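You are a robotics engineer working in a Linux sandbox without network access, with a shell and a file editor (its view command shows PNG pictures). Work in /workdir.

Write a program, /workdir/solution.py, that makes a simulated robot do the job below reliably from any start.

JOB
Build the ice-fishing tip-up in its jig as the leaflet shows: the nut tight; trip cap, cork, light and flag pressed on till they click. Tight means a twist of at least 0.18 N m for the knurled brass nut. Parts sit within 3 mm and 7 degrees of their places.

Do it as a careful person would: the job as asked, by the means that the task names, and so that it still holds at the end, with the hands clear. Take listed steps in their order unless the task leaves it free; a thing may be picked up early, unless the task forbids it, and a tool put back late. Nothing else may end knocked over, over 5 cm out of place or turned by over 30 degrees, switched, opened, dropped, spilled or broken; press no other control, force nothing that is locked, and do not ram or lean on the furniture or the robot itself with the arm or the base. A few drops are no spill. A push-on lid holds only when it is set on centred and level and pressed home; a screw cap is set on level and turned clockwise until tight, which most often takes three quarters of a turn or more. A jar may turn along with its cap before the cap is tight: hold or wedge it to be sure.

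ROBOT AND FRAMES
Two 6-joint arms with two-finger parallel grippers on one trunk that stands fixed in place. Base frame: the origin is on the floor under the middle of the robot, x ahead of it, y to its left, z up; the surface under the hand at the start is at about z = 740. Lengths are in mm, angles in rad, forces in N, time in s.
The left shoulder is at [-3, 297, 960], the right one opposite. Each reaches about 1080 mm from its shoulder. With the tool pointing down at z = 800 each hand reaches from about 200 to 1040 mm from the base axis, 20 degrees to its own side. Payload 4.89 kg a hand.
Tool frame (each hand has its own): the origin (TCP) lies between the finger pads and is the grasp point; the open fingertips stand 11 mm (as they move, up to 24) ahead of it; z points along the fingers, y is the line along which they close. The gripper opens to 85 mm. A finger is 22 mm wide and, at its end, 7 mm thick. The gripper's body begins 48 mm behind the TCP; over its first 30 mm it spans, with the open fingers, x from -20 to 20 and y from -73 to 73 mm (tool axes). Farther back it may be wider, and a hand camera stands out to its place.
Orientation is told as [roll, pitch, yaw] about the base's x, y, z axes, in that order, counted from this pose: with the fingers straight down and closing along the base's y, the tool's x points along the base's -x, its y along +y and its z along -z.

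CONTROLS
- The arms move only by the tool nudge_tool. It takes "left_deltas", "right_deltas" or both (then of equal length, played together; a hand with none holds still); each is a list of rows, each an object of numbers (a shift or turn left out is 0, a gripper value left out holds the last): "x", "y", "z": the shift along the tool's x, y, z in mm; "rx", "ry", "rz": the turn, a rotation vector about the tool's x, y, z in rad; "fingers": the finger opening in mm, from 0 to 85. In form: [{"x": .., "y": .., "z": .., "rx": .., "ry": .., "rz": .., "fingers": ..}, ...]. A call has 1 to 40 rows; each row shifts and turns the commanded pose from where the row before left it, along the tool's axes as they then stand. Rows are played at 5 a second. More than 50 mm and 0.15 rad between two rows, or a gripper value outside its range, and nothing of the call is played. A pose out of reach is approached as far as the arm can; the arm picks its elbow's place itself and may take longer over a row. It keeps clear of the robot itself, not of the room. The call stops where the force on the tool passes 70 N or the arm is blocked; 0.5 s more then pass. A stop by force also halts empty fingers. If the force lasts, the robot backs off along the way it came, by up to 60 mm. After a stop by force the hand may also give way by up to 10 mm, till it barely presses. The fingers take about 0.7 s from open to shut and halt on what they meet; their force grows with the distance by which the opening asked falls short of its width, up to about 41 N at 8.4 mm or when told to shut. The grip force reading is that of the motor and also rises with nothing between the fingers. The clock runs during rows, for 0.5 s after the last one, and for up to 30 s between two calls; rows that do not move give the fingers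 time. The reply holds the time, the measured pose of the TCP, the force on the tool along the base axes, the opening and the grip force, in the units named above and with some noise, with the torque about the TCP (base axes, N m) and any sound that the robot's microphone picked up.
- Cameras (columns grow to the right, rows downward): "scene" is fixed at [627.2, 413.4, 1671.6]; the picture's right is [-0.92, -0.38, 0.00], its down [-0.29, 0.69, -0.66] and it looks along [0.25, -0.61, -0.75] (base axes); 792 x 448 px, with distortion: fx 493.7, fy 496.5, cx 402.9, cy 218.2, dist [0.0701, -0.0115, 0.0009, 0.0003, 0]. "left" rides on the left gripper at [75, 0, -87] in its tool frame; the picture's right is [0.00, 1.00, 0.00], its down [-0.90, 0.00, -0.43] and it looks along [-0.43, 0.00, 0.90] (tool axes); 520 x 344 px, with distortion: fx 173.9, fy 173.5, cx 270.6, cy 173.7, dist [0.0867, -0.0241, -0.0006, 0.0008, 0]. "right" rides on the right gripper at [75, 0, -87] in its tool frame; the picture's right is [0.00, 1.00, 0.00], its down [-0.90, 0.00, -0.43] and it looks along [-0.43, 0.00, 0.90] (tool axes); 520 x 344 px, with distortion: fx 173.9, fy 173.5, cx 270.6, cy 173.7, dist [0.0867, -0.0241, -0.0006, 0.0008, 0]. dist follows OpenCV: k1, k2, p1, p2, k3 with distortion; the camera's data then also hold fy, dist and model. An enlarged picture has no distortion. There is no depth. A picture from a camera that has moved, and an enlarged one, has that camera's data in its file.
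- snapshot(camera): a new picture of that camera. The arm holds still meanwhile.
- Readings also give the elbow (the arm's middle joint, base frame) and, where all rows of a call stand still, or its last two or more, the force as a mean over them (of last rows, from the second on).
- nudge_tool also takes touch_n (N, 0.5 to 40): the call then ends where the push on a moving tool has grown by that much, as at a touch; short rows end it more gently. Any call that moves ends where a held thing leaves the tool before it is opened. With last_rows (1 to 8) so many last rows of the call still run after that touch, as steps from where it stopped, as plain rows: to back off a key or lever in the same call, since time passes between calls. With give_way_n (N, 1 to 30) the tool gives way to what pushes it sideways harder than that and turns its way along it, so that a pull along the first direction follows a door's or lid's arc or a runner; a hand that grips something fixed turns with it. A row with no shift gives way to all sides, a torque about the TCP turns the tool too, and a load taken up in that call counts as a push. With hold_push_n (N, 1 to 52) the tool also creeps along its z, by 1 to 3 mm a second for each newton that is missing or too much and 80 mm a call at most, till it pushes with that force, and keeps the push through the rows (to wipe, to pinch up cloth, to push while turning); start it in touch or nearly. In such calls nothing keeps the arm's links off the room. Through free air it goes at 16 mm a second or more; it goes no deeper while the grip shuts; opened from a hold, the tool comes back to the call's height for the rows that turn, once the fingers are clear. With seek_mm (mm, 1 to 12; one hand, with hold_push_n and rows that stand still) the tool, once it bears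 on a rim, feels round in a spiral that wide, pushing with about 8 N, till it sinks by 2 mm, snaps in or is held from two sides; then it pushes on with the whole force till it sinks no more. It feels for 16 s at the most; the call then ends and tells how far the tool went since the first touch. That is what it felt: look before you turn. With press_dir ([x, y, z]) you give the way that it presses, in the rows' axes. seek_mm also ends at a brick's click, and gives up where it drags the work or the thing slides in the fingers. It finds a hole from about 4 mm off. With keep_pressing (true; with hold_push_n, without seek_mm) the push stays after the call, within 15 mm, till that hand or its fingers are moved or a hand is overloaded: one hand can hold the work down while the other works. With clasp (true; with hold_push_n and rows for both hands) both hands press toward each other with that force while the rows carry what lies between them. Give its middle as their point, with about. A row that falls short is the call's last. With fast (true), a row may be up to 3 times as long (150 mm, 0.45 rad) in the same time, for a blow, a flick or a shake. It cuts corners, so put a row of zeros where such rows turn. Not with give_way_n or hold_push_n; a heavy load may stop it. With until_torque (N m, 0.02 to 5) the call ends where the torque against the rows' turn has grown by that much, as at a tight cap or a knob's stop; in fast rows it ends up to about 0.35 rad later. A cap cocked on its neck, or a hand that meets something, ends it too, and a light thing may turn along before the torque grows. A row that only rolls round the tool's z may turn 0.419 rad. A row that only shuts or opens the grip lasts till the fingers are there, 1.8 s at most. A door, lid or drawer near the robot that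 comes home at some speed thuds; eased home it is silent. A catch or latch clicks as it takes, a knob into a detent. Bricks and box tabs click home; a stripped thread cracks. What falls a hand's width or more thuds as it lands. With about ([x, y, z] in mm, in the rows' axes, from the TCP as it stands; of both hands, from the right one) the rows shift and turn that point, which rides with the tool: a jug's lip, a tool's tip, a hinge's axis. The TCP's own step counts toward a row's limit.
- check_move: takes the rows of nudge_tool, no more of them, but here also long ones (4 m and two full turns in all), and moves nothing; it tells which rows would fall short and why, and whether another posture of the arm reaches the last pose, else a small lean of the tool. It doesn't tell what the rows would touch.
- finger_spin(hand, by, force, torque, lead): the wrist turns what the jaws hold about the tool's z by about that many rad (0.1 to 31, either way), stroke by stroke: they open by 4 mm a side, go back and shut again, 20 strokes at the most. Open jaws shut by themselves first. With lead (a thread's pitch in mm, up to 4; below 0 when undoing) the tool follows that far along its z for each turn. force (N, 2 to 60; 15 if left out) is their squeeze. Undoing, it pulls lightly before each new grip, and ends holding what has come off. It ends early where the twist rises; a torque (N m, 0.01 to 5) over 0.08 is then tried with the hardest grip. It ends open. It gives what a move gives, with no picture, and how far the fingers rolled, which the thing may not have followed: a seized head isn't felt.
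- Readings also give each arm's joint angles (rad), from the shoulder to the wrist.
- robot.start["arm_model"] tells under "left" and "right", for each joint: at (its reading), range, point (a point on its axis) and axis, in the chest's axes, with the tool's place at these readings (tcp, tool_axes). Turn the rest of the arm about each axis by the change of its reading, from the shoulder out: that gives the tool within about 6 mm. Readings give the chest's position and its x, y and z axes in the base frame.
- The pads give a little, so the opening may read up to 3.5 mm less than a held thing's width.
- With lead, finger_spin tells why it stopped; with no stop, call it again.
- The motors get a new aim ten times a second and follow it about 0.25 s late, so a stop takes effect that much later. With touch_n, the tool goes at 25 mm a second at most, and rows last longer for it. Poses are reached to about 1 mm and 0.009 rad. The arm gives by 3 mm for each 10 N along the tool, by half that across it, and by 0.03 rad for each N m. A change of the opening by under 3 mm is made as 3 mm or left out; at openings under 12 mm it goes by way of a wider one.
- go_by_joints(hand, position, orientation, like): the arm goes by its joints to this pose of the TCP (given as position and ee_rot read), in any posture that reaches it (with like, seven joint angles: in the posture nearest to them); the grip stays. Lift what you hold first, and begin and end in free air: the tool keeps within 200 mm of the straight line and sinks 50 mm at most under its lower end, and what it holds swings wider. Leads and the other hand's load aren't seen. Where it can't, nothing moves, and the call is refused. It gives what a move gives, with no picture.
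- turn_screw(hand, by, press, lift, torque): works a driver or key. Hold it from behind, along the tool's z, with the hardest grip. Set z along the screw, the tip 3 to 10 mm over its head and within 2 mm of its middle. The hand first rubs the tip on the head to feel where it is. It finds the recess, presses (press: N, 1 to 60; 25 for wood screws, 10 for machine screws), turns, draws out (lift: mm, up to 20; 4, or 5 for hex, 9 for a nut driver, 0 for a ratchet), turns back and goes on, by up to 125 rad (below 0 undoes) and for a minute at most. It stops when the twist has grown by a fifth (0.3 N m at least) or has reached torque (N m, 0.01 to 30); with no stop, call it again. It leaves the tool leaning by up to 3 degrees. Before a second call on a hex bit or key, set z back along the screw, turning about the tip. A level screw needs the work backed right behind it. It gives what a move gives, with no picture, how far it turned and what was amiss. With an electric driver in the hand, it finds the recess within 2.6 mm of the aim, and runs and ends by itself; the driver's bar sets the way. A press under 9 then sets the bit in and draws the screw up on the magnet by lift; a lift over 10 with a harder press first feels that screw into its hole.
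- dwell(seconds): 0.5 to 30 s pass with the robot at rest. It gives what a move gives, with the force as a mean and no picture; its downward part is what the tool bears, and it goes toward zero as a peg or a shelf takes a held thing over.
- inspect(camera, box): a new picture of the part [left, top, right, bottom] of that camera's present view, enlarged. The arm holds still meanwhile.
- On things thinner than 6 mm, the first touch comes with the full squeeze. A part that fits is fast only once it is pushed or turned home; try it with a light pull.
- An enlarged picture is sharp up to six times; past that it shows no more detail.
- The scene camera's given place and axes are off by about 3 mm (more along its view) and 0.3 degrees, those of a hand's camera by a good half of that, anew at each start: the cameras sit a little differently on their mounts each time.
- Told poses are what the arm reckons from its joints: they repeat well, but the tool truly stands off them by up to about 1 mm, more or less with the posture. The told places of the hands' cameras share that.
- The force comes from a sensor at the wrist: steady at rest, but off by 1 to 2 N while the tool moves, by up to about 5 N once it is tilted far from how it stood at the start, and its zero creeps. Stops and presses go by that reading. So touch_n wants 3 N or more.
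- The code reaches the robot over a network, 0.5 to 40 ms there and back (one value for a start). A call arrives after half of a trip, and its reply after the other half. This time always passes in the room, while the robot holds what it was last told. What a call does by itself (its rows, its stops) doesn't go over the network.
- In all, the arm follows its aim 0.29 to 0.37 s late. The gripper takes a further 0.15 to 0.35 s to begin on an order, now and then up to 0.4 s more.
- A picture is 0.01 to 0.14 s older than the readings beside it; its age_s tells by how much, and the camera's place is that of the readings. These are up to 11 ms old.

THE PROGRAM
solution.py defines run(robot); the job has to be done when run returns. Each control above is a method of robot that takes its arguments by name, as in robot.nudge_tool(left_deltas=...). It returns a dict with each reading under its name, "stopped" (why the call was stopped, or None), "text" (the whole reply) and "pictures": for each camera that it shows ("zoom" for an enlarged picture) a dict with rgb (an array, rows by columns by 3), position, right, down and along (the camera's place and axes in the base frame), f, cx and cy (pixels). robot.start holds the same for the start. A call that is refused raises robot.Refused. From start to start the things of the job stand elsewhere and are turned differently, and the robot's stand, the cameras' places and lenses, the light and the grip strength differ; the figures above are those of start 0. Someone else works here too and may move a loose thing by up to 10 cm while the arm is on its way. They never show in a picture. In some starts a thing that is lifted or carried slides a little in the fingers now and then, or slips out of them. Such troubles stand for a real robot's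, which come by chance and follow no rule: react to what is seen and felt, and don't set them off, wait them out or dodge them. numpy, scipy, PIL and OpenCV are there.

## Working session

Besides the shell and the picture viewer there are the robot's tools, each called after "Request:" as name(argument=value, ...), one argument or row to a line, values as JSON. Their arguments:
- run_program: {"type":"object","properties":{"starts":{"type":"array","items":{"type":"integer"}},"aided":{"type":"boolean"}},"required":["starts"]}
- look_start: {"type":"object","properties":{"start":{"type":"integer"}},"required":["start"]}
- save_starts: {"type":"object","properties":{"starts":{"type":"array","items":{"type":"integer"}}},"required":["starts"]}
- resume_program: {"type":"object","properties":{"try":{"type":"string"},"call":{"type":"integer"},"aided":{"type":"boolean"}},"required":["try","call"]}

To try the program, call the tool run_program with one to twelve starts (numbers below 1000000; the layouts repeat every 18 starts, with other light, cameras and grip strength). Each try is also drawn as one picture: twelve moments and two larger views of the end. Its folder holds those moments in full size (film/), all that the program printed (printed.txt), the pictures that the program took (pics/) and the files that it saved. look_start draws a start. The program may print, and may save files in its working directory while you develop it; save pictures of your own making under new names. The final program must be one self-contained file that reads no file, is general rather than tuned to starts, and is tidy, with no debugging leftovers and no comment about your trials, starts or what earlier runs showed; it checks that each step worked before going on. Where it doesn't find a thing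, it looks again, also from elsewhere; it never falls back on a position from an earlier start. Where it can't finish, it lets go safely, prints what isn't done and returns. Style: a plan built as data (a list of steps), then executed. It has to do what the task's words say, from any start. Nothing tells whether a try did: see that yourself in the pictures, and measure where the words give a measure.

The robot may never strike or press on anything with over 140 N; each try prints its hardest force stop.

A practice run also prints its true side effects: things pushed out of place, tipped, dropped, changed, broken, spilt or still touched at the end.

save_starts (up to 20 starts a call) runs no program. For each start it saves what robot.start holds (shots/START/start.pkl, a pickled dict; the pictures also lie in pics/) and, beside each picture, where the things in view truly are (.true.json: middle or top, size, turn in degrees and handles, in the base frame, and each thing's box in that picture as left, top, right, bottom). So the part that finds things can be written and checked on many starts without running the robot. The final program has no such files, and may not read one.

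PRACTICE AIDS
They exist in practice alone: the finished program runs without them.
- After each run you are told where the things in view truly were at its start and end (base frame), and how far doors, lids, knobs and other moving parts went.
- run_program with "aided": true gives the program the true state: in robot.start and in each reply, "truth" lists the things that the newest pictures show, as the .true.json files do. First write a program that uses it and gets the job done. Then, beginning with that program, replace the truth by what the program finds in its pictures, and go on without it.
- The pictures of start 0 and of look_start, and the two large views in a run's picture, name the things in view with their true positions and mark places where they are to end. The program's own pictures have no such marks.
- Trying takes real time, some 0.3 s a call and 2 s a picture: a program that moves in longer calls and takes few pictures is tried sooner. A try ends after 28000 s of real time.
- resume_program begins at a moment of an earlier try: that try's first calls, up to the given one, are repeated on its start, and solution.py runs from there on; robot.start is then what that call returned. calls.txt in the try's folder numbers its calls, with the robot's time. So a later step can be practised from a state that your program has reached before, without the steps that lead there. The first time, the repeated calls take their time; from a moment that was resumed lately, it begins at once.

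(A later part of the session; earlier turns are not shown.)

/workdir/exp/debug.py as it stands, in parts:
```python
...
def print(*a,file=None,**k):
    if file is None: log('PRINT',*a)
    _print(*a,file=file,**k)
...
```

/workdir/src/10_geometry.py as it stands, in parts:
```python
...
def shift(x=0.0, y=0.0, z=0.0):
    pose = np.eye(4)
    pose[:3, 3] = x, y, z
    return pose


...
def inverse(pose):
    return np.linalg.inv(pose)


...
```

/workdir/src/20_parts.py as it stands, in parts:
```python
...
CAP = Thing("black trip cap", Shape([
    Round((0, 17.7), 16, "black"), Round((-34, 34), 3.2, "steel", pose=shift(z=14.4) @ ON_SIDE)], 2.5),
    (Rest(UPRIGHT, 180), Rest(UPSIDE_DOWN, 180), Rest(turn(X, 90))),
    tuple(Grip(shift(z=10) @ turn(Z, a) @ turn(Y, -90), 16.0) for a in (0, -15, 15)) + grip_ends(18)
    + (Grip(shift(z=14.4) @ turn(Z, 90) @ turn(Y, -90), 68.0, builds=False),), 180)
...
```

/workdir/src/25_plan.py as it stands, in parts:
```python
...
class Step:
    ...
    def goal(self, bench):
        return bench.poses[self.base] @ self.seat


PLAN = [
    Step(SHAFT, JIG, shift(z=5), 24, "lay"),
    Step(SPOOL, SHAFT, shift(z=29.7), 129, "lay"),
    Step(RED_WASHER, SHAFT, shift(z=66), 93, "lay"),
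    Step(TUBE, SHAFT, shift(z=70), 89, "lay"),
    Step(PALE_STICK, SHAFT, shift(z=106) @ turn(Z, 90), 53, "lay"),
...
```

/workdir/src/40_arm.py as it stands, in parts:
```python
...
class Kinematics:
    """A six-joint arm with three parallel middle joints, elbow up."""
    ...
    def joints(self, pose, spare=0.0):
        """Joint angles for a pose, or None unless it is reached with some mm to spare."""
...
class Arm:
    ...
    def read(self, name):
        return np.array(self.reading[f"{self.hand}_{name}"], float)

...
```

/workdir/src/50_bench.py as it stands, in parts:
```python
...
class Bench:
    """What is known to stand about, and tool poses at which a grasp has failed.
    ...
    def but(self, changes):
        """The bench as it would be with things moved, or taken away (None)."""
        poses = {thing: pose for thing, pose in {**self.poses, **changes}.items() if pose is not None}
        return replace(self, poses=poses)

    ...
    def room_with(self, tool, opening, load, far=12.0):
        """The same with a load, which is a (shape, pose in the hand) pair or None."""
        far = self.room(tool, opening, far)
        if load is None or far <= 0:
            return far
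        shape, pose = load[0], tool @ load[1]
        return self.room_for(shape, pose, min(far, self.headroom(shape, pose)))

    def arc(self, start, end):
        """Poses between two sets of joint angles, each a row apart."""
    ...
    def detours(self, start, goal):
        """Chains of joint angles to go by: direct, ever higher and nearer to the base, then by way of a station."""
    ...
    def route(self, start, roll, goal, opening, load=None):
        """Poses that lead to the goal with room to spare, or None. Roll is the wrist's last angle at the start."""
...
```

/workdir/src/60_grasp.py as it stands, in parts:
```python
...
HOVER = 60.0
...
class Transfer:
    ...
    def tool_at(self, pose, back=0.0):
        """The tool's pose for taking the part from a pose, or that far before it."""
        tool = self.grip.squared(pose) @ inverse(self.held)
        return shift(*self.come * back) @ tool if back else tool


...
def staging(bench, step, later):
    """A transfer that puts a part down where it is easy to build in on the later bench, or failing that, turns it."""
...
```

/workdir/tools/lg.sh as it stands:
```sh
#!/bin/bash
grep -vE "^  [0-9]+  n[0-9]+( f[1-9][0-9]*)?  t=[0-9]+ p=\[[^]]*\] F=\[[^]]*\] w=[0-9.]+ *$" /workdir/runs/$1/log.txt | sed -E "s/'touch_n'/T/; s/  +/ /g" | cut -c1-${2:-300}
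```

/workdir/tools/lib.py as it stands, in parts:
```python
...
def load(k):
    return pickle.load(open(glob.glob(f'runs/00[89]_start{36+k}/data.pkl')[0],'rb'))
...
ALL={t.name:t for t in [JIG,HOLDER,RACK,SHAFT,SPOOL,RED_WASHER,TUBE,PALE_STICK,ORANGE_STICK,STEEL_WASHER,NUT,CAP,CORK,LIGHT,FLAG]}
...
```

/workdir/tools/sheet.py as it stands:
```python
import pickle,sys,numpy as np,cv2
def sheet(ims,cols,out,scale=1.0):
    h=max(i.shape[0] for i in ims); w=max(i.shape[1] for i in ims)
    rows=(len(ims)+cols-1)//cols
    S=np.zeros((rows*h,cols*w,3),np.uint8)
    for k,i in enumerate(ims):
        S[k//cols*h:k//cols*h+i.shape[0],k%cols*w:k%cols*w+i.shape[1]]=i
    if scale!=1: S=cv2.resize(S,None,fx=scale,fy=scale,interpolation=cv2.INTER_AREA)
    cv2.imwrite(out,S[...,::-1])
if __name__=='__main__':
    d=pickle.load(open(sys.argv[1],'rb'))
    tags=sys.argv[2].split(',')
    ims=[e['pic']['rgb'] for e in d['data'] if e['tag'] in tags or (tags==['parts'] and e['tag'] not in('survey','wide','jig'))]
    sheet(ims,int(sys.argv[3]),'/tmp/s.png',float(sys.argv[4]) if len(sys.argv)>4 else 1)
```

Request:
run_program(
  starts=[0,1,7,12],
  aided=true,
)

```text
start 0: the program ran to its end; ended at 794 s after 419 calls; force stops 0; side effects: none; picture: runs/014_start0/film.png
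truly, at the start (base frame, mm): spool shaft middle [910.0, -460.0, 824.0], turned -90.0 degrees; line spool middle [983.0, -267.0, 758.0], turned -64.0 degrees; red drag washer middle [870.0, 10.0, 756.0], turned -90.0 degrees; black guide tube middle [778.0, -403.0, 758.0], turned -75.0 degrees; pale cross stick middle [664.0, -103.0, 750.0], turned 100.0 degrees; orange flag stick middle [798.0, -26.0, 750.0], turned 76.0 degrees; steel top washer middle [870.0, 65.0, 756.0], turned -90.0 degrees; knurled brass nut middle [976.0, -386.0, 747.0], turned -80.0 degrees; black trip cap middle [956.0, -677.0, 749.0], turned 109.0 degrees; red signal flag middle [886.0, -724.0, 746.0], turned -23.0 degrees; green strike light middle [672.0, -324.0, 749.0], turned -155.0 degrees; hook cork middle [755.0, -338.0, 749.0], turned 11.0 degrees
truly, at the end (base frame, mm): spool shaft middle [890.0, -235.0, 824.0], turned -90.0 degrees; line spool middle [889.0, -234.0, 793.0], turned 176.0 degrees; red drag washer middle [889.0, -234.0, 813.0], turned -89.0 degrees; black guide tube middle [889.0, -235.0, 833.0], turned -75.0 degrees; pale cross stick middle [890.0, -235.0, 861.0], turned 90.0 degrees; orange flag stick middle [890.0, -235.0, 861.0], turned -180.0 degrees; steel top washer middle [890.0, -235.0, 873.0], turned 178.0 degrees; knurled brass nut middle [971.0, -447.0, 747.0], turned 82.0 degrees; black trip cap middle [956.0, -677.0, 749.0], turned 109.0 degrees; red signal flag middle [886.0, -724.0, 746.0], turned -23.0 degrees; green strike light middle [672.0, -324.0, 749.0], turned -155.0 degrees; hook cork middle [755.0, -338.0, 749.0], turned 11.0 degrees
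Setback: the spool shaft wasn't grasped.
Setback: the arm was stopped on its way.
Setback: there is no way to take the knurled brass nut.
Setback: there is no way to take the knurled brass nut.
Setback: there is no way to take the knurled brass nut.
Setback: there is no way to take the knurled brass nut.
Setback: there is no way to take the knurled brass nut.
Setback: there is no way to take the knurled brass nut.
Setback: the knurled brass nut isn't found.
Giving up: the knurled brass nut can't be put in place.
Not done: knurled brass nut, black trip cap, hook cork, green strike light, red signal flag.

start 1: the program ran to its end; ended at 1138 s after 490 calls; force stops 0; side effects: none; picture: runs/014_start1/film.png
truly, at the start (base frame, mm): spool shaft middle [910.0, -460.0, 824.0], turned -90.0 degrees; line spool middle [975.0, -147.0, 758.0], turned -72.0 degrees; red drag washer middle [870.0, 10.0, 756.0], turned -90.0 degrees; black guide tube middle [833.0, -438.0, 758.0], turned -7.0 degrees; pale cross stick middle [700.0, 35.0, 750.0], turned 70.0 degrees; orange flag stick middle [782.0, 69.0, 750.0], turned 90.0 degrees; steel top washer middle [870.0, 65.0, 756.0], turned -90.0 degrees; knurled brass nut middle [742.0, -513.0, 747.0], turned 40.0 degrees; black trip cap middle [650.0, -625.0, 749.0], turned 95.0 degrees; red signal flag middle [704.0, -613.0, 750.0], turned -78.0 degrees; green strike light middle [866.0, -306.0, 754.0], turned -5.0 degrees; hook cork middle [977.0, -369.0, 749.0], turned 153.0 degrees
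truly, at the end (base frame, mm): spool shaft middle [890.0, -235.0, 825.0], turned -92.0 degrees; line spool middle [890.0, -235.0, 793.0], turned -167.0 degrees; red drag washer middle [890.0, -235.0, 813.0], turned -156.0 degrees; black guide tube middle [890.0, -235.0, 833.0], turned 20.0 degrees; pale cross stick middle [890.0, -235.0, 861.0], turned 90.0 degrees; orange flag stick middle [890.0, -235.0, 861.0], turned -179.0 degrees; steel top washer middle [890.0, -235.0, 873.0], turned -179.0 degrees; knurled brass nut middle [890.0, -235.0, 882.0], turned 19.0 degrees; black trip cap middle [890.0, -235.0, 904.0], turned 1.0 degrees; red signal flag middle [765.0, -237.0, 921.0], turned -179.0 degrees; green strike light middle [995.0, -233.0, 881.0], turned -140.0 degrees; hook cork middle [952.0, -234.0, 875.0], turned -165.0 degrees
Setback: the arm was stopped on its way.
Setback: the line spool has moved.
The tip-up is built.

start 7: the program ran to its end; ended at 1263 s after 516 calls; force stops 0; side effects: none; picture: runs/014_start7/film.png
truly, at the start (base frame, mm): spool shaft middle [969.0, -318.0, 824.0], turned -45.0 degrees; line spool middle [879.0, -131.0, 758.0], turned -12.0 degrees; red drag washer middle [608.0, -14.0, 756.0], turned -45.0 degrees; black guide tube middle [611.0, -325.0, 758.0], turned -37.0 degrees; pale cross stick middle [440.0, -21.0, 750.0], turned -51.0 degrees; orange flag stick middle [679.0, -160.0, 750.0], turned -81.0 degrees; steel top washer middle [579.0, 14.0, 756.0], turned -43.0 degrees; knurled brass nut middle [1009.0, -456.0, 747.0], turned 48.0 degrees; red signal flag middle [896.0, -503.0, 746.0], turned 112.0 degrees; green strike light middle [1078.0, -483.0, 749.0], turned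 -107.0 degrees; hook cork middle [856.0, -357.0, 749.0], turned -166.0 degrees; tip-up leaflet middle [756.0, 157.0, 873.0], turned -47.0 degrees
truly, at the end (base frame, mm): spool shaft middle [795.0, -173.0, 825.0], turned -48.0 degrees; line spool middle [795.0, -174.0, 793.0], turned 120.0 degrees; red drag washer middle [796.0, -174.0, 813.0], turned 12.0 degrees; black guide tube middle [795.0, -174.0, 833.0], turned -25.0 degrees; pale cross stick middle [795.0, -173.0, 861.0], turned -45.0 degrees; orange flag stick middle [795.0, -173.0, 861.0], turned -135.0 degrees; steel top washer middle [795.0, -173.0, 873.0], turned 19.0 degrees; knurled brass nut middle [795.0, -173.0, 882.0], turned 25.0 degrees; black trip cap middle [946.0, -265.0, 749.0], turned 13.0 degrees; red signal flag middle [896.0, -503.0, 746.0], turned 112.0 degrees; green strike light middle [1078.0, -483.0, 749.0], turned -107.0 degrees; hook cork middle [856.0, -357.0, 749.0], turned -166.0 degrees
Setback: the line spool has moved.
Setback: there is no free way for the arm.
Setback: there is no free way for the arm.
Setback: there is no free way for the arm.
Setback: there is no free way for the arm.
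Setback: there is no free way for the arm.
Setback: there is no free way for the arm.
Setback: there is no free way for the arm.
Setback: there is no free way for the arm.
Setback: there is no free way for the arm.
Giving up: the black trip cap can't be put in place.
Not done: black trip cap, hook cork, green strike light, red signal flag.

start 12: the program ran to its end; ended at 1153 s after 511 calls; force stops 0; side effects: none; picture: runs/014_start12/film.png
truly, at the start (base frame, mm): spool shaft middle [910.0, -460.0, 824.0], turned -90.0 degrees; line spool middle [858.0, -679.0, 758.0], turned -139.0 degrees; red drag washer middle [870.0, 10.0, 756.0], turned -90.0 degrees; black guide tube middle [694.0, -262.0, 758.0], turned 168.0 degrees; pale cross stick middle [654.0, 31.0, 750.0], turned -101.0 degrees; orange flag stick middle [759.0, -158.0, 750.0], turned -95.0 degrees; steel top washer middle [870.0, 65.0, 756.0], turned -90.0 degrees; knurled brass nut middle [710.0, -460.0, 747.0], turned 125.0 degrees; black trip cap middle [968.0, -371.0, 749.0], turned -58.0 degrees; red signal flag middle [959.0, -592.0, 746.0], turned 167.0 degrees; green strike light middle [879.0, -322.0, 754.0], turned -5.0 degrees; hook cork middle [874.0, -596.0, 749.0], turned -165.0 degrees
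truly, at the end (base frame, mm): spool shaft middle [890.0, -235.0, 825.0], turned -92.0 degrees; line spool middle [890.0, -236.0, 793.0], turned -81.0 degrees; red drag washer middle [890.0, -235.0, 813.0], turned -162.0 degrees; black guide tube middle [890.0, -234.0, 833.0], turned 165.0 degrees; pale cross stick middle [890.0, -235.0, 861.0], turned -90.0 degrees; orange flag stick middle [890.0, -235.0, 861.0], turned -179.0 degrees; steel top washer middle [890.0, -235.0, 873.0], turned -179.0 degrees; knurled brass nut middle [890.0, -235.0, 882.0], turned 102.0 degrees; black trip cap middle [890.0, -235.0, 904.0], turned 1.0 degrees; red signal flag middle [765.0, -237.0, 921.0], turned -178.0 degrees; green strike light middle [995.0, -234.0, 881.0], turned 173.0 degrees; hook cork middle [952.0, -235.0, 875.0], turned -178.0 degrees
Setback: the green strike light has slipped out.
Setback: there is no free way for the arm.
Setback: the orange flag stick wasn't grasped.
The tip-up is built.
```

View /workdir/runs/014_start12/film.png

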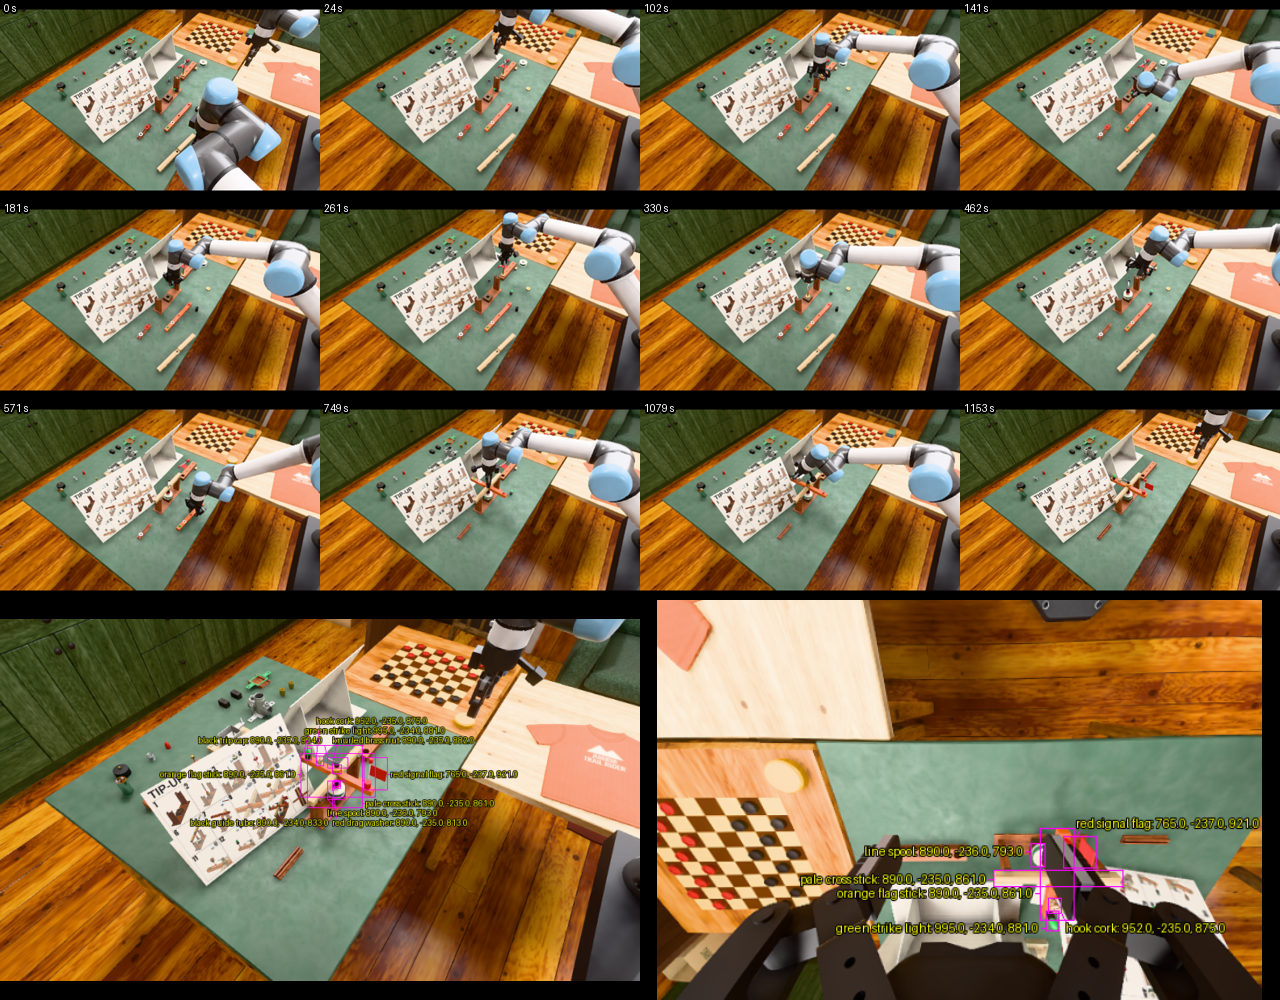

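```bash
cd /workdir; bash tools/lg.sh 014_start0 200 | sed -n '/STEP 7/,$p' | grep -v "^ [0-9]* n.*{T: [0-9.]*} t=[^T]*$" | head -50
```

```text
STEP 7 knurled brass nut call 240
> locate knurled brass nut [467s]
FIT 39 confirm nut moved [ 0.1 0.1 -0.7] [ 0. -0.1 -0. ] edge 0.95/0.92 at [ 975. -384.8 739.5] err [-1. 1.2 -0.6] 
> take knurled brass nut cost 0.6 w28 tilt 8/7 slide 0.0 goal [ 797.2 -415.5 740. ] [474s]
FIT 40 hover nut moved [ 0. -0.2 0. ] [ 0. -0.1 -0. ] edge 0.73/0.50 at [ 975.1 -385. 739.5] err [-1. 1. -0.6] 
 249 n1 f0 t=509 p=[973.7, -385.3, 766.0] F=[-0.4, 0.6, 2.2] w=27.6 
> set_down [480s]
 251 n18 t=511 p=[971.5, -385.9, 833.0] F=[-0.8, -0.6, 0.5] w=0.0 stopped in row 1: the held thing left the tool; the commanded pose is now the measured one
PRINT Setback: the arm was stopped on its way.
 252 dwell n0 {'seconds': 1.5} t=513 p=[971.4, -386.1, 832.6] F=[-0.3, -0.3, 0.2] w=0.0 
> locate knurled brass nut [484s]
FIT 41 confirm nut moved [ 0.2 -0. -0. ] [-0. 0. 0.] edge 0.00/0.00 at [ 972.9 -385.7 740. ] err [ 1.8 61.3 -0.1] 
spot knurled brass nut False [501s]
spot knurled brass nut False [524s]
spot knurled brass nut True q 0.82 at [ 971. -446. 753.] up [ 0. 0. -1.] [-0.2 0.6 -0.6] [552s]
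FIT 42 confirm nut moved [-0.1 -0.4 0. ] [ 0.1 -0. 0. ] edge 0.64/0.56 at [ 970.8 -446.8 753.2] err [-0.3 0.2 -0.6] 
PRINT Setback: there is no way to take the knurled brass nut.
> locate knurled brass nut [559s]
FIT 43 confirm nut moved [ 0.2 -0.1 -0. ] [0. 0. 0.] edge 0.61/0.44 at [ 970.9 -446.9 753.2] err [-0.1 0.1 -0.6] 
PRINT Setback: there is no way to take the knurled brass nut.
> locate knurled brass nut [562s]
FIT 44 confirm nut moved [ 0. -0. 0.] [0. 0. 0.] edge 0.60/0.45 at [ 971. -446.9 753.2] err [-0.1 0.1 -0.6] 
PRINT Setback: there is no way to take the knurled brass nut.
> look_again [567s]
> locate knurled brass nut [584s]
FIT 45 confirm nut moved [-0.2 0.5 0. ] [0. 0. 0.] edge 0.57/0.52 at [ 970.8 -446.4 753.2] err [-0.3 0.6 -0.6] 
PRINT Setback: there is no way to take the knurled brass nut.
> locate knurled brass nut [588s]
FIT 46 confirm nut moved [ 0.3 -0.6 -0. ] [0. 0. 0.] edge 0.53/0.42 at [ 971. -447. 753.2] err [-0.1 0. -0.6] 
PRINT Setback: there is no way to take the knurled brass nut.
> locate knurled brass nut [592s]
FIT 47 confirm nut moved [-0. 0.3 -0. ] [0. 0. 0.] edge 0.55/0.41 at [ 971. -446.7 753.2] err [-0.1 0.4 -0.6] 
PRINT Setback: there is no way to take the knurled brass nut.
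> locate knurled brass nut [595s]
FIT 48 confirm nut moved [-0. 0. 0.] [0. 0. 0.] edge 0.50/0.39 at [ 971. -446.7 753.2] err [-0.1 0.4 -0.6] 
spot knurled brass nut True q 0.92 at [1013. -759. 741.] up [0. 0. 1.] [ 41.6 -312. 0.7] [604s]
FIT 49 confirm nut moved [-1.7 2.5 1.1] [0. 0. 0.] edge 0.17/0.12 at [1011. -756.4 742. ] err [ 40. -309.4 1.8] 
spot knurled brass nut False [629s]
spot knurled brass nut True q 0.78 at [ 917. -597. 754.] up [-0. -0. -1.] [ -54.4 -150.2 -0.2] [656s]
FIT 50 confirm nut moved [0. 0. 0.] [ 0. 0. -0.] edge 0.00/0.00 at [ 916.6 -597.2 753.6] err [ -54.4 -150.2 -0.2] 
PRINT Setback: the knurled brass nut isn't found.
PRINT Giving up: the knurled brass nut can't be put in place.
> withdraw [663s]
PRINT Not done: knurled brass nut, black trip cap, hook cork, green strike light, red signal flag.
```

View /workdir/runs/014_start0/fit042.jpg

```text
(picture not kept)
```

```bash
cd /workdir && grep -E "^  (24[6-9]|25[0-2]) " runs/014_start0/log.txt | cut -c1-200; for s in 1 7 12; do echo == $s; grep -B7 -A1 "PRINT Setback" runs/014_start$s/log.txt | sed -E "s/'touch_n'/T/; s/  +/ /g" | cut -c1-210 | head -34; done
```

```text
  246  n4  t=503 p=[973.6, -385.5, 825.4] F=[-0.7, -0.5, 0.4] w=44.4 
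  248  n11 {'touch_n': 7.0} t=506 p=[973.7, -385.3, 765.8] F=[-0.5, 0.2, 1.7] w=44.4 
  249  n1 f0  t=509 p=[973.7, -385.3, 766.0] F=[-0.4, 0.6, 2.2] w=27.6 
  250  n7  t=511 p=[973.6, -385.1, 826.1] F=[-0.2, -0.2, 0.0] w=26.4 
  251  n18  t=511 p=[971.5, -385.9, 833.0] F=[-0.8, -0.6, 0.5] w=0.0 stopped in row 1: the held thing left the tool; the commanded pose is now the measured one
  252 dwell n0 {'seconds': 1.5} t=513 p=[971.4, -386.1, 832.6] F=[-0.3, -0.3, 0.2] w=0.0 
== 1
> locate green strike light [159s]
 44 n11 t=105 p=[845.8, -287.0, 845.8] F=[2.2, 0.7, 0.8] w=85.1 
 46 n20 t=110 p=[876.3, -346.1, 839.8] F=[-0.1, -0.3, 0.0] w=85.1 
FIT 1 confirm light moved [ 0.7 0.5 -0.2] [-0. -0.1 0.3] edge 0.87/0.77 at [ 841.5 -302.4 754.1] err [-0.1 1.2 -0.2] 
> take green strike light cost 1.7 w6 tilt 15/15 slide 0.0 goal [ 788.5 -313.7 749.3] [176s]
 48 n1 f22 t=114 p=[875.4, -342.0, 842.3] F=[-5.9, 9.8, 4.7] w=37.3 
 49 n20 t=116 p=[840.8, -356.4, 923.6] F=[-0.2, 0.1, -0.9] w=22.3 stopped in row 4: the held thing left the tool; the commanded pose is now the measured one
PRINT Setback: the arm was stopped on its way.
> locate green strike light [178s]
--
 97 n14 t=214 p=[929.4, -104.8, 913.4] F=[2.1, 1.5, 0.1] w=85.1 
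FIT 9 confirm spool moved [-0.2 1. 0.1] [0.1 0.1 0. ] edge 0.83/0.79 at [ 974.5 -146.4 740.1] err [-0.7 0.6 -0. ] 
> take line spool cost 2.4 w58 tilt 45/45 slide 0.0 goal [ 890.3 -234.1 775.6] [249s]
 99 n1 f74 t=219 p=[929.5, -104.9, 914.4] F=[1.7, 1.4, 0.0] w=74.3 
 100 n40 t=228 p=[776.7, -185.0, 1044.2] F=[0.5, 0.1, -0.4] w=74.3 
 101 n15 t=232 p=[973.2, -150.2, 824.1] F=[-0.4, -0.4, -0.6] w=74.3 
FIT 10 hover spool moved [-0. 0. -0.] [0. 0. 0.] edge 0.04/0.04 at [ 974.5 -146.3 740.1] err [-18.7 49.6 -0. ] 
PRINT Setback: the line spool has moved.
> locate line spool [258s]
== 7
 110 n25 t=251 p=[854.8, -117.0, 854.3] F=[-0.2, -0.4, 1.2] w=85.3 
 112 n38 t=260 p=[902.0, -123.3, 855.0] F=[-0.1, 0.4, 0.1] w=85.3 
FIT 8 confirm spool moved [-0. 0. -0.] [0. 0.1 0. ] edge 0.87/0.84 at [ 879. -131.9 740.7] err [-0.3 -0.9 0.6] 
> take line spool cost 1.7 w58 tilt 30/30 slide 0.0 goal [ 796.1 -174.3 775.6] [299s]
 114 n1 f74 t=273 p=[902.1, -123.5, 854.8] F=[-0.3, 0.0, 0.1] w=74.5 
 115 n14 t=276 p=[877.5, -129.9, 825.7] F=[0.1, -0.5, 0.3] w=74.5 
FIT 9 hover spool moved [ 0. -0. -0.] [0. 0.1 0. ] edge 0.21/0.13 at [ 879. -131.9 740.7] err [-0.2 -1. 0.5] 
PRINT Setback: the line spool has moved.
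> locate line spool [306s]
 117 n1 f85 t=278 p=[877.6, -129.8, 825.7] F=[-0.1, -0.7, 0.2] w=85.3 
 118 n26 t=284 p=[842.8, -118.7, 850.8] F=[-0.7, 0.0, 0.4] w=85.3 
 120 n40 t=293 p=[832.8, -139.0, 941.4] F=[-0.8, 0.1, -0.2] w=85.3 
 121 n4 t=295 p=[853.1, -130.2, 854.9] F=[-0.2, 0.0, 0.0] w=85.3 
FIT 10 confirm spool moved [ 0.4 -0.4 -0.2] [-0.1 0.1 0. ] edge 0.84/0.81 at [ 879.4 -132.2 740.5] err [ 0.2 -1.3 0.4] 
> take line spool cost 2.0 w58 tilt 30/30 slide 0.0 goal [ 796.1 -174.3 775.6] [330s]
 123 n1 f74 t=309 p=[853.6, -129.9, 855.3] F=[-0.2, 0.0, 0.0] w=74.5 
PRINT Setback: there is no free way for the arm.
> locate line spool [336s]
--
 339 n3 t=887 p=[949.7, -279.1, 823.5] F=[-0.4, -0.2, -0.3] w=85.3 
FIT 48 hover cap moved [ 0.1 0.1 -0.5] [-0.2 -0. -0. ] edge 0.97/0.58 at [ 946.4 -263.7 741.2] err [ 0.4 -0.7 1.1] 
 341 n11 {T: 7.0} t=890 p=[946.5, -264.5, 764.6] F=[-0.6, 0.5, -0.1] w=85.3 
 342 n1 t=891 p=[946.4, -264.5, 764.6] F=[-0.5, 0.2, 0.1] w=85.3 
 343 n1 f0 t=893 p=[946.1, -264.0, 764.9] F=[0.3, 0.7, 2.5] w=67.6 
 344 n7 t=895 p=[949.3, -279.3, 821.2] F=[-0.5, 0.5, -0.6] w=67.6 
> set_down [799s]
PRINT Setback: there is no free way for the arm.
 345 dwell n0 {'seconds': 1.5} t=898 p=[949.5, -279.2, 821.5] F=[-0.4, 0.4, -0.6] w=67.6 
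--
 358 n14 t=931 p=[949.5, -279.4, 823.0] F=[-0.4, -0.2, -0.2] w=84.7 
FIT 50 hover cap moved [ 0.1 -0.4 -1.4] [-0. 0.1 0.3] edge 0.88/0.86 at [ 946.3 -264. 740.5] err [ 0.3 -1. 0.3] 
 360 n11 {T: 7.0} t=934 p=[946.2, -265.3, 763.8] F=[-0.1, 0.5, 0.3] w=84.7 
 361 n1 t=935 p=[946.3, -264.6, 763.4] F=[0.0, 0.0, -0.4] w=84.7 
 362 n1 f0 t=937 p=[946.3, -264.7, 763.7] F=[-0.1, 0.5, 0.2] w=67.6 
== 12
FIT 2 hover light moved [ 0.5 -0. -0.3] [ 0. 0.2 -0. ] edge 0.85/0.50 at [ 854.9 -320.2 754. ] err [ 0.3 -0.2 -0.4] 
 51 n11 {T: 7.0} t=126 p=[851.7, -317.6, 772.2] F=[0.2, -0.3, 0.6] w=36.3 
 52 n1 t=127 p=[850.8, -318.5, 772.0] F=[0.5, -0.6, 0.6] w=36.3 
 53 n1 t=128 p=[852.0, -318.6, 772.2] F=[0.4, -0.4, 0.3] w=36.3 
 54 n1 t=129 p=[851.1, -318.4, 772.0] F=[0.7, 0.1, 0.6] w=36.3 
 55 n1 f0 t=130 p=[850.4, -315.6, 772.3] F=[0.0, 5.4, 0.8] w=6.9 
 56 n7 t=131 p=[843.3, -315.0, 807.7] F=[0.2, 0.2, 0.4] w=0.0 stopped in row 5: the held thing left the tool; the commanded pose is now the measured one
PRINT Setback: the green strike light has slipped out.
 57 dwell n0 {'seconds': 1.5} t=133 p=[843.3, -315.0, 807.7] F=[0.5, 0.0, 0.1] w=0.0 
--
FIT 5 hover light moved [ 0. 0. -0.1] [0. 0. 0.1] edge 0.49/0.33 at [ 902.6 -320.5 754.6] err [-0.1 0. 0.2] 
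 78 n11 {T: 7.0} t=176 p=[895.6, -293.8, 771.8] F=[0.3, -0.6, 0.4] w=33.6 
 79 n1 t=177 p=[894.0, -293.4, 772.0] F=[-0.1, -0.9, 0.4] w=33.6 
 80 n1 t=178 p=[895.4, -293.8, 772.1] F=[-0.2, -0.5, 0.2] w=33.6 
 81 n1 f0 t=179 p=[895.4, -293.6, 772.8] F=[0.3, -0.4, 0.0] w=17.7 
 82 n7 t=181 p=[894.7, -294.1, 832.0] F=[0.3, -0.4, -0.3] w=17.7 
> set_down [218s]
PRINT Setback: there is no free way for the arm.
 83 dwell n0 {'seconds': 1.5} t=184 p=[894.9, -294.0, 831.9] F=[0.2, -0.2, -0.5] w=17.7 
--
FIT 34 hover stick moved [ 0.1 -0. -0.3] [0.2 0.2 0.1] edge 0.87/0.74 at [ 759.2 -157.8 740.1] err [ 0.2 0.2 -0.1] 
 258 n11 {T: 7.0} t=532 p=[756.0, -184.3, 764.7] F=[0.0, 0.0, 0.6] w=38.4 
 259 n1 t=533 p=[757.5, -184.6, 763.9] F=[0.0, -0.3, 0.3] w=38.4 
 260 n1 t=534 p=[756.4, -185.0, 763.9] F=[0.5, -0.1, 0.3] w=38.4 
 261 n1 f0 t=535 p=[756.4, -185.1, 764.0] F=[0.3, -0.2, 0.5] w=0.0 
 262 n1 f38 t=537 p=[756.4, -185.1, 764.0] F=[0.6, -0.3, 0.2] w=38.0 
 263 n6 t=539 p=[756.6, -184.5, 824.2] F=[0.3, -0.7, -0.4] w=38.0 
PRINT Setback: the orange flag stick wasn't grasped.
> locate orange flag stick [477s]
```

```bash
cd /workdir && for s in 1 12; do echo == $s; bash tools/lg.sh 014_start$s 170 | sed -n '/STEP 8/,$p' | grep -E "STEP|take|slide|hole|seat|lower|snap|feel|wiggle|hold_push" | sed -E 's/ at \[[^]]*\]//; s/ lean \[[^]]*\]//'; done | cut -c1-150; grep -c "> feel" runs/014_*/log.txt;  grep -c "> wiggle" runs/014_*/log.txt; grep -h " seat " runs/014_*/log.txt | sed -E 's/.*seat ([a-z]+) moved (\[[^]]*\]).*edge ([0-9.]+).* err (\[[^]]*\])(.*)/\1 \3 \2/; s/  +/ /g' | sort | awk '{a[$1]=a[$1] " " $2 "(" $NF; } END{for(k in a)print k,a[k]}' | tr -d ']'
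```

```text
== 1
STEP 8 black trip cap call 327
> take black trip cap cost 0.7 w68 tilt 0/0 slide 0.0 goal [ 691.2 -518.3 740. ] [730s]
 lower [10] from [ 0.4 -0.1 32. ] height 9.9
 lower [-6. 3.5] from [0.2 0. 9.9] height -0.3
> take black trip cap cost 1.1 w16 tilt 8/7 slide 0.0 goal [ 890.2 -234.2 895.4] [748s]
FIT 52 slide cap moved [-0.2 0.1 0.3] [ 0. 1. -0.] edge 0.85/0.78 err [ 1.4 0.3 -2.5] 
 lower [1] from [ 0.2 0.2 12.7] height 0.7
 366 n39 {T: 30.0} t=912 p=[890.4, -234.1, 914.3] F=[0.2, -0.1, 3.0] w=15.6 heard: snap stopped in row 28: TOUCH
 lower [-38.3 30. ] from [ 0.6 -0.3 0.7] height -8.1
FIT 53 seat cap moved [ 0.6 0.1 -1. ] [-0.1 0.4 -0.3] edge 0.89/0.86 err [-0.2 0.9 -0.7] home True
STEP 9 hook cork call 373
FIT 54 hole stick moved [ 0.2 0.1 -0.1] [-0. 0.1 0.6] edge 0.82/0.80 err [ 0.3 1.2 -0.6] 
> take hook cork cost 3.6 w20 tilt 45/41 slide 0.0 goal [ 952.3 -233.1 856.3] [788s]
FIT 58 slide cork moved [-0.3 0. 0.3] [-0. -0.1 0. ] edge 0.81/0.76 err [ 0.8 1.2 -0.2] 
 lower [6] from [-0.8 0.4 18.1] height 6.3
 398 n39 {T: 30.0} t=973 p=[937.4, -233.6, 894.9] F=[-2.6, -0.9, 2.5] w=20.5 heard: snap stopped in row 32: TOUCH
 lower [-32.7 30. ] from [-0.5 0.6 6.3] height -2.2
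FIT 59 seat cork moved [-0.6 0.2 -0.2] [ 0.1 -0.2 -0. ] edge 0.84/0.75 err [-0.1 1. -1. ] home True
STEP 10 green strike light call 405
FIT 60 hole stick moved [-0.1 0.1 -0. ] [-0. 0. 0.] edge 0.90/0.83 err [ 0.2 1.3 -0.6] 
> take green strike light cost 3.8 w18 tilt 60/31 slide 0.0 goal [ 995.2 -232.4 856. ] [841s]
FIT 65 slide light moved [-0.1 -0. 0. ] [-0. -0.3 0. ] edge 0.75/0.72 err [ 0.1 1.2 -0.3] 
 lower [6] from [-0.4 0.1 17.7] height 8.8
 437 n39 {T: 30.0} t=1043 p=[979.9, -233.0, 899.6] F=[-1.2, -1.1, 4.0] w=17.7 heard: snap stopped in row 32: TOUCH
 lower [-30.2 30. ] from [-0.1 0.1 8.8] height -1.0
FIT 66 seat light moved [ 0.2 -0.1 0. ] [-0.2 0.4 0. ] edge 0.83/0.66 err [-0.5 0.4 0.6] home True
STEP 11 red signal flag call 444
FIT 67 hole stick moved [ 0. -0.4 0.1] [-0. 0.1 0. ] edge 0.85/0.49 err [ 0.2 0.9 -0.5] 
> take red signal flag cost 4.9 w21 tilt 60/33 slide 0.0 goal [ 785.2 -235.4 857.3] [894s]
FIT 72 slide flag moved [-0.6 -0.1 0.4] [-0.1 0.3 0.1] edge 0.90/0.90 err [-0.7 0.2 -0.1] 
 lower [6] from [-0.3 -0.5 17.5] height 6.1
 481 n39 {T: 30.0} t=1121 p=[784.6, -252.0, 901.5] F=[-2.9, -0.4, 4.4] w=20.7 heard: snap stopped in row 24: TOUCH
 lower [-32.9 30. ] from [-0.3 -0.5 6.1] height -0.4
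FIT 73 seat flag moved [-1.4 0.2 -0.3] [-0.3 -0.5 0.3] edge 0.91/0.70 err [-0.7 1.2 -0.2] home True
== 12
STEP 8 black trip cap call 366
> take black trip cap cost 1.8 w16 tilt 0/0 slide 0.0 goal [ 889.7 -235. 895.4] [759s]
FIT 54 slide cap moved [-0.6 0. 0.7] [ 0. 0.5 -0.1] edge 0.83/0.77 err [ 0.8 -0.3 -1.5] 
 lower [1] from [-0.1 0.1 12.9] height 0.6
 387 n39 {T: 30.0} t=919 p=[890.3, -235.1, 913.1] F=[-0.5, -0.2, 3.6] w=15.6 heard: snap stopped in row 28: TOUCH
 lower [-38.4 30. ] from [-0.2 -0.3 0.6] height -7.3
FIT 55 seat cap moved [ 0.1 -0.3 -0.8] [-0.3 0.7 -0.8] edge 0.84/0.81 err [-0.2 -0.2 -0.5] home True
STEP 9 hook cork call 394
FIT 56 hole stick moved [ 0.1 0.2 -0.1] [-0. 0.1 0.1] edge 0.85/0.81 err [-0.1 -0.3 -0.3] 
> take hook cork cost 2.4 w36 tilt 4/4 slide 0.0 goal [ 807. -530.1 748. ] [803s]
 lower [10] from [-0.6 -0.3 31.8] height 10.1
 lower [-6. 3.5] from [-0.5 -0.5 10.1] height 0.4
> take hook cork cost 3.5 w20 tilt 53/34 slide 0.0 goal [ 951.9 -235.2 856.9] [822s]
FIT 62 slide cork moved [ 0.1 -0. 0. ] [-0. -0.9 0. ] edge 0.77/0.75 err [ 0.5 -0.1 -0.5] 
 lower [6] from [-0.3 0.1 17.8] height 6.2
 437 n39 {T: 30.0} t=1020 p=[939.6, -235.2, 894.8] F=[1.0, -0.5, 3.4] w=22.1 heard: snap stopped in row 36: TOUCH
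 lower [-32.8 30. ] from [-0.2 0.1 6.2] height -4.7
FIT 63 seat cork moved [ 0.7 0.2 -1.2] [-0.2 0.2 0. ] edge 0.92/0.77 err [-0.3 -0.1 -1.4] home True
STEP 10 green strike light call 444
FIT 64 hole stick moved [ 0.5 0.4 -0.1] [-0. 0.1 0.2] edge 0.76/0.70 err [-0.6 0.1 -0.4] 
> take green strike light cost 3.7 w18 tilt 60/31 slide 0.0 goal [ 995.4 -234.3 856.5] [868s]
FIT 68 slide light moved [ 0.7 -0.1 1.6] [ 0.1 -0.1 -0. ] edge 0.79/0.70 err [-0.1 -0.6 -0.1] 
 lower [6] from [ 0.3 0. 17.8] height 8.3
 469 n39 {T: 30.0} t=1079 p=[980.6, -235.0, 901.8] F=[-3.1, -1.0, 4.7] w=17.7 heard: snap stopped in row 32: TOUCH
 lower [-30.7 30. ] from [-0. -0.7 8.3] height -1.9
FIT 69 seat light moved [ 0.7 -0.2 -0.8] [-0.3 -0. 0. ] edge 0.77/0.53 err [ 0.2 0.2 -0.8] home True
STEP 11 red signal flag call 476
FIT 70 hole stick moved [ 0.8 -0.3 0.2] [-0. 0.1 -0.1] edge 0.91/0.76 err [ 0.1 -0.2 -0.3] 
> take red signal flag cost 7.4 w21 tilt 31/63 slide 0.0 goal [ 786.1 -235.5 857.3] [912s]
FIT 74 slide flag moved [-0.2 -0.1 0.5] [ 0. -0.2 -0.1] edge 0.92/0.82 err [-0.6 0.1 0.6] 
 lower [6] from [-0.3 0.1 17.5] height 5.9
 502 n39 {T: 30.0} t=1136 p=[785.1, -258.0, 891.8] F=[-3.6, 0.1, 2.5] w=20.7 heard: snap stopped in row 20: TOUCH
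 lower [-33.1 30. ] from [-0.2 -0.6 5.9] height -2.3
FIT 75 seat flag moved [-1.4 -0.8 -0.7] [-0.4 -0.3 2. ] edge 0.93/0.68 err [ 0.1 -0. -0.6] home True
runs/014_start0/log.txt:0
runs/014_start1/log.txt:0
runs/014_start12/log.txt:0
runs/014_start7/log.txt:0
runs/014_start0/log.txt:0
runs/014_start1/log.txt:0
runs/014_start12/log.txt:0
runs/014_start7/log.txt:0
light  0.77(-0.8 0.83(
flag  0.91(-0.3 0.93(-0.7
cap  0.84(-0.8 0.89(
washer  0.83( 0.87(-1.4 0.88(0.4 0.89(-1.5 0.90(-1.6 0.92(-1.5 0.95(-1.3 0.97(-1.9
shaft  0.77(1.2 0.80(1.1 0.80(1.2 0.84(-0.9
nut  0.88(-0.6 0.88(-1.6 0.89(-1.3
cork  0.84(-0.2 0.92(-1.2
spool  0.65(-0.3 0.71(-0.6 0.73(-0.2 0.80(0.7
tube  0.87(-0.2 0.89(-0.9 0.92(-1.6 0.93(0.4
stick  0.71(-0.9 0.75(-0.4 0.82(-1.3 0.82(-0.1 0.85(0.6 0.86( 0.87(-1.2 0.90(-2.4
```

View /workdir/runs/014_start7/fit009.jpg

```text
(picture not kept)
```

```bash
cd /workdir && cat >> tools/lib.py <<'E'
def state(run,tag):
    S=pickle.load(open(f'runs/{run}/state_{tag}.pkl','rb')); K=Kinematics.__new__(Kinematics); K.__dict__.update(S['kin'])
    return Bench(K,{ALL[n]:p for n,p in S['poses'].items()},S['stands'],S['mat'])
E
cat > /tmp/a.py <<'E'
exec(open('/workdir/tools/lib.py').read())
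B=state('014_start7','build8'); st=PLAN[8]; K=B.kinematics
tr=staging(B,st,B); P=B.poses[CAP]; B2=B.but({CAP:None})
a=tr.tool_at(P,HOVER); b=shift(z=32)@tr.goal@inverse(tr.held); load=(CAP.shape,tr.held)
print(a[:3,3],b[:3,3],K.joints(a),K.joints(b),B2.room_with(a,68,load,25),B2.room_with(b,68,load,25))
for n,v in enumerate(B2.detours(a,b)):
    if n>20: break
    if any(q is None for q in v): print(n,'ik'); continue
    ch=[K.joints(a),*v,K.joints(b)]; ps=[p for x,y in zip(ch,ch[1:]) for p in B2.arc(x,y)]
    r=np.array([B2.room_with(p,68,load,25) for p in ps]); i=r.argmin(); print(n,len(ps),i,r[:4].round(),r[i].round(),ps[i][:3,3],r[-3:].round())
print(B2.route(a,K.joints(a)[5],b,68,load) is not None)
E
python /tmp/a.py; grep "> take black trip" runs/014_start7/log.txt | head -4
```

```text
[ 950.1  -280.05  821.54] [ 774.38 -321.9   795.09] [-0.06  1.27  0.36  1.56  1.32  1.27] [-0.07  0.86  1.19  1.8   1.52  0.19] 11.146066385166762 25.0
0 8 4 [16. 21. 18.  6.] -1.0 [ 855.67 -307.29  804.63] [-1.  2. 25.]
1 11 5 [11. 15. 21. 22.] -1.0 [ 855.57 -307.28  836.57] [25. 25. 25.]
2 ik
3 13 5 [10.  2. 12. 12.] -1.0 [ 854.56 -304.83  876.96] [25. 25. 25.]
4 14 6 [12.  6. 17. 18.] 2.0 [ 856.59 -304.97  889.87] [25. 25. 25.]
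5 18 1 [10.  2. 17. 25.] 2.0 [ 929.13 -284.35  875.07] [25. 25. 25.]
6 20 2 [11.  6.  5. 25.] 5.0 [ 929.38 -284.37  888.34] [25. 25. 25.]
7 22 1 [10.  3. 20. 25.] 3.0 [ 928.27 -285.74  876.91] [25. 25. 25.]
8 24 1 [12.  6. 10. 25.] 6.0 [ 934.7  -284.42  870.05] [25. 25. 25.]
9 30 2 [11.  7.  6. 25.] 6.0 [ 925.19 -288.02  887.69] [25. 25. 25.]
10 30 1 [12.  7. 12. 25.] 7.0 [ 934.88 -285.52  870.93] [25. 25. 25.]
11 16 4 [ 8.  9. 13.  9.] -1.0 [ 851.88 -297.82  855.32] [17. 25. 25.]
12 16 4 [ 8.  6. 10.  7.] -1.0 [ 852.14 -297.85  878.13] [17. 25. 25.]
13 24 1 [ 9.  9. 14. 11.] 9.0 [ 925.39 -288.76  851.56] [21. 25. 25.]
14 24 1 [ 9.  7. 14. 11.] 7.0 [ 925.12 -288.74  859.02] [21. 25. 25.]
15 42 2 [12.  8.  6. 25.] 6.0 [ 933.42 -283.94  888.03] [23. 25. 25.]
16 33 28 [13. 10. 18. 25.] 0.0 [ 693.72 -335.23  798.44] [22. 25. 25.]
17 34 1 [13.  8. 15. 25.] 8.0 [ 936.62 -285.59  873.33] [25. 25. 25.]
18 38 1 [16. 13. 19. 25.] 13.0 [ 942.02 -288.07  872.85] [25. 25. 25.]
19 32 5 [11. 11. 17. 16.] 8.0 [ 845.52 -307.5   889.15] [25. 25. 25.]
20 37 1 [14. 11. 21. 25.] 11.0 [ 939.07 -287.11  876.23] [25. 25. 25.]
False
> take black trip cap cost 1.8 w68 tilt 15/15 slide 0.0 goal [ 774.  -321.8  740. ] [792s]
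> take black trip cap cost 1.8 w68 tilt 15/15 slide 0.0 goal [ 774.  -321.8  740. ] [813s]
> take black trip cap cost 3.3 w68 tilt 15/15 slide 0.0 goal [ 774.  -321.8  740. ] [844s]
> take black trip cap cost 3.3 w68 tilt 15/15 slide 0.0 goal [ 774.  -321.8  740. ] [866s]
```

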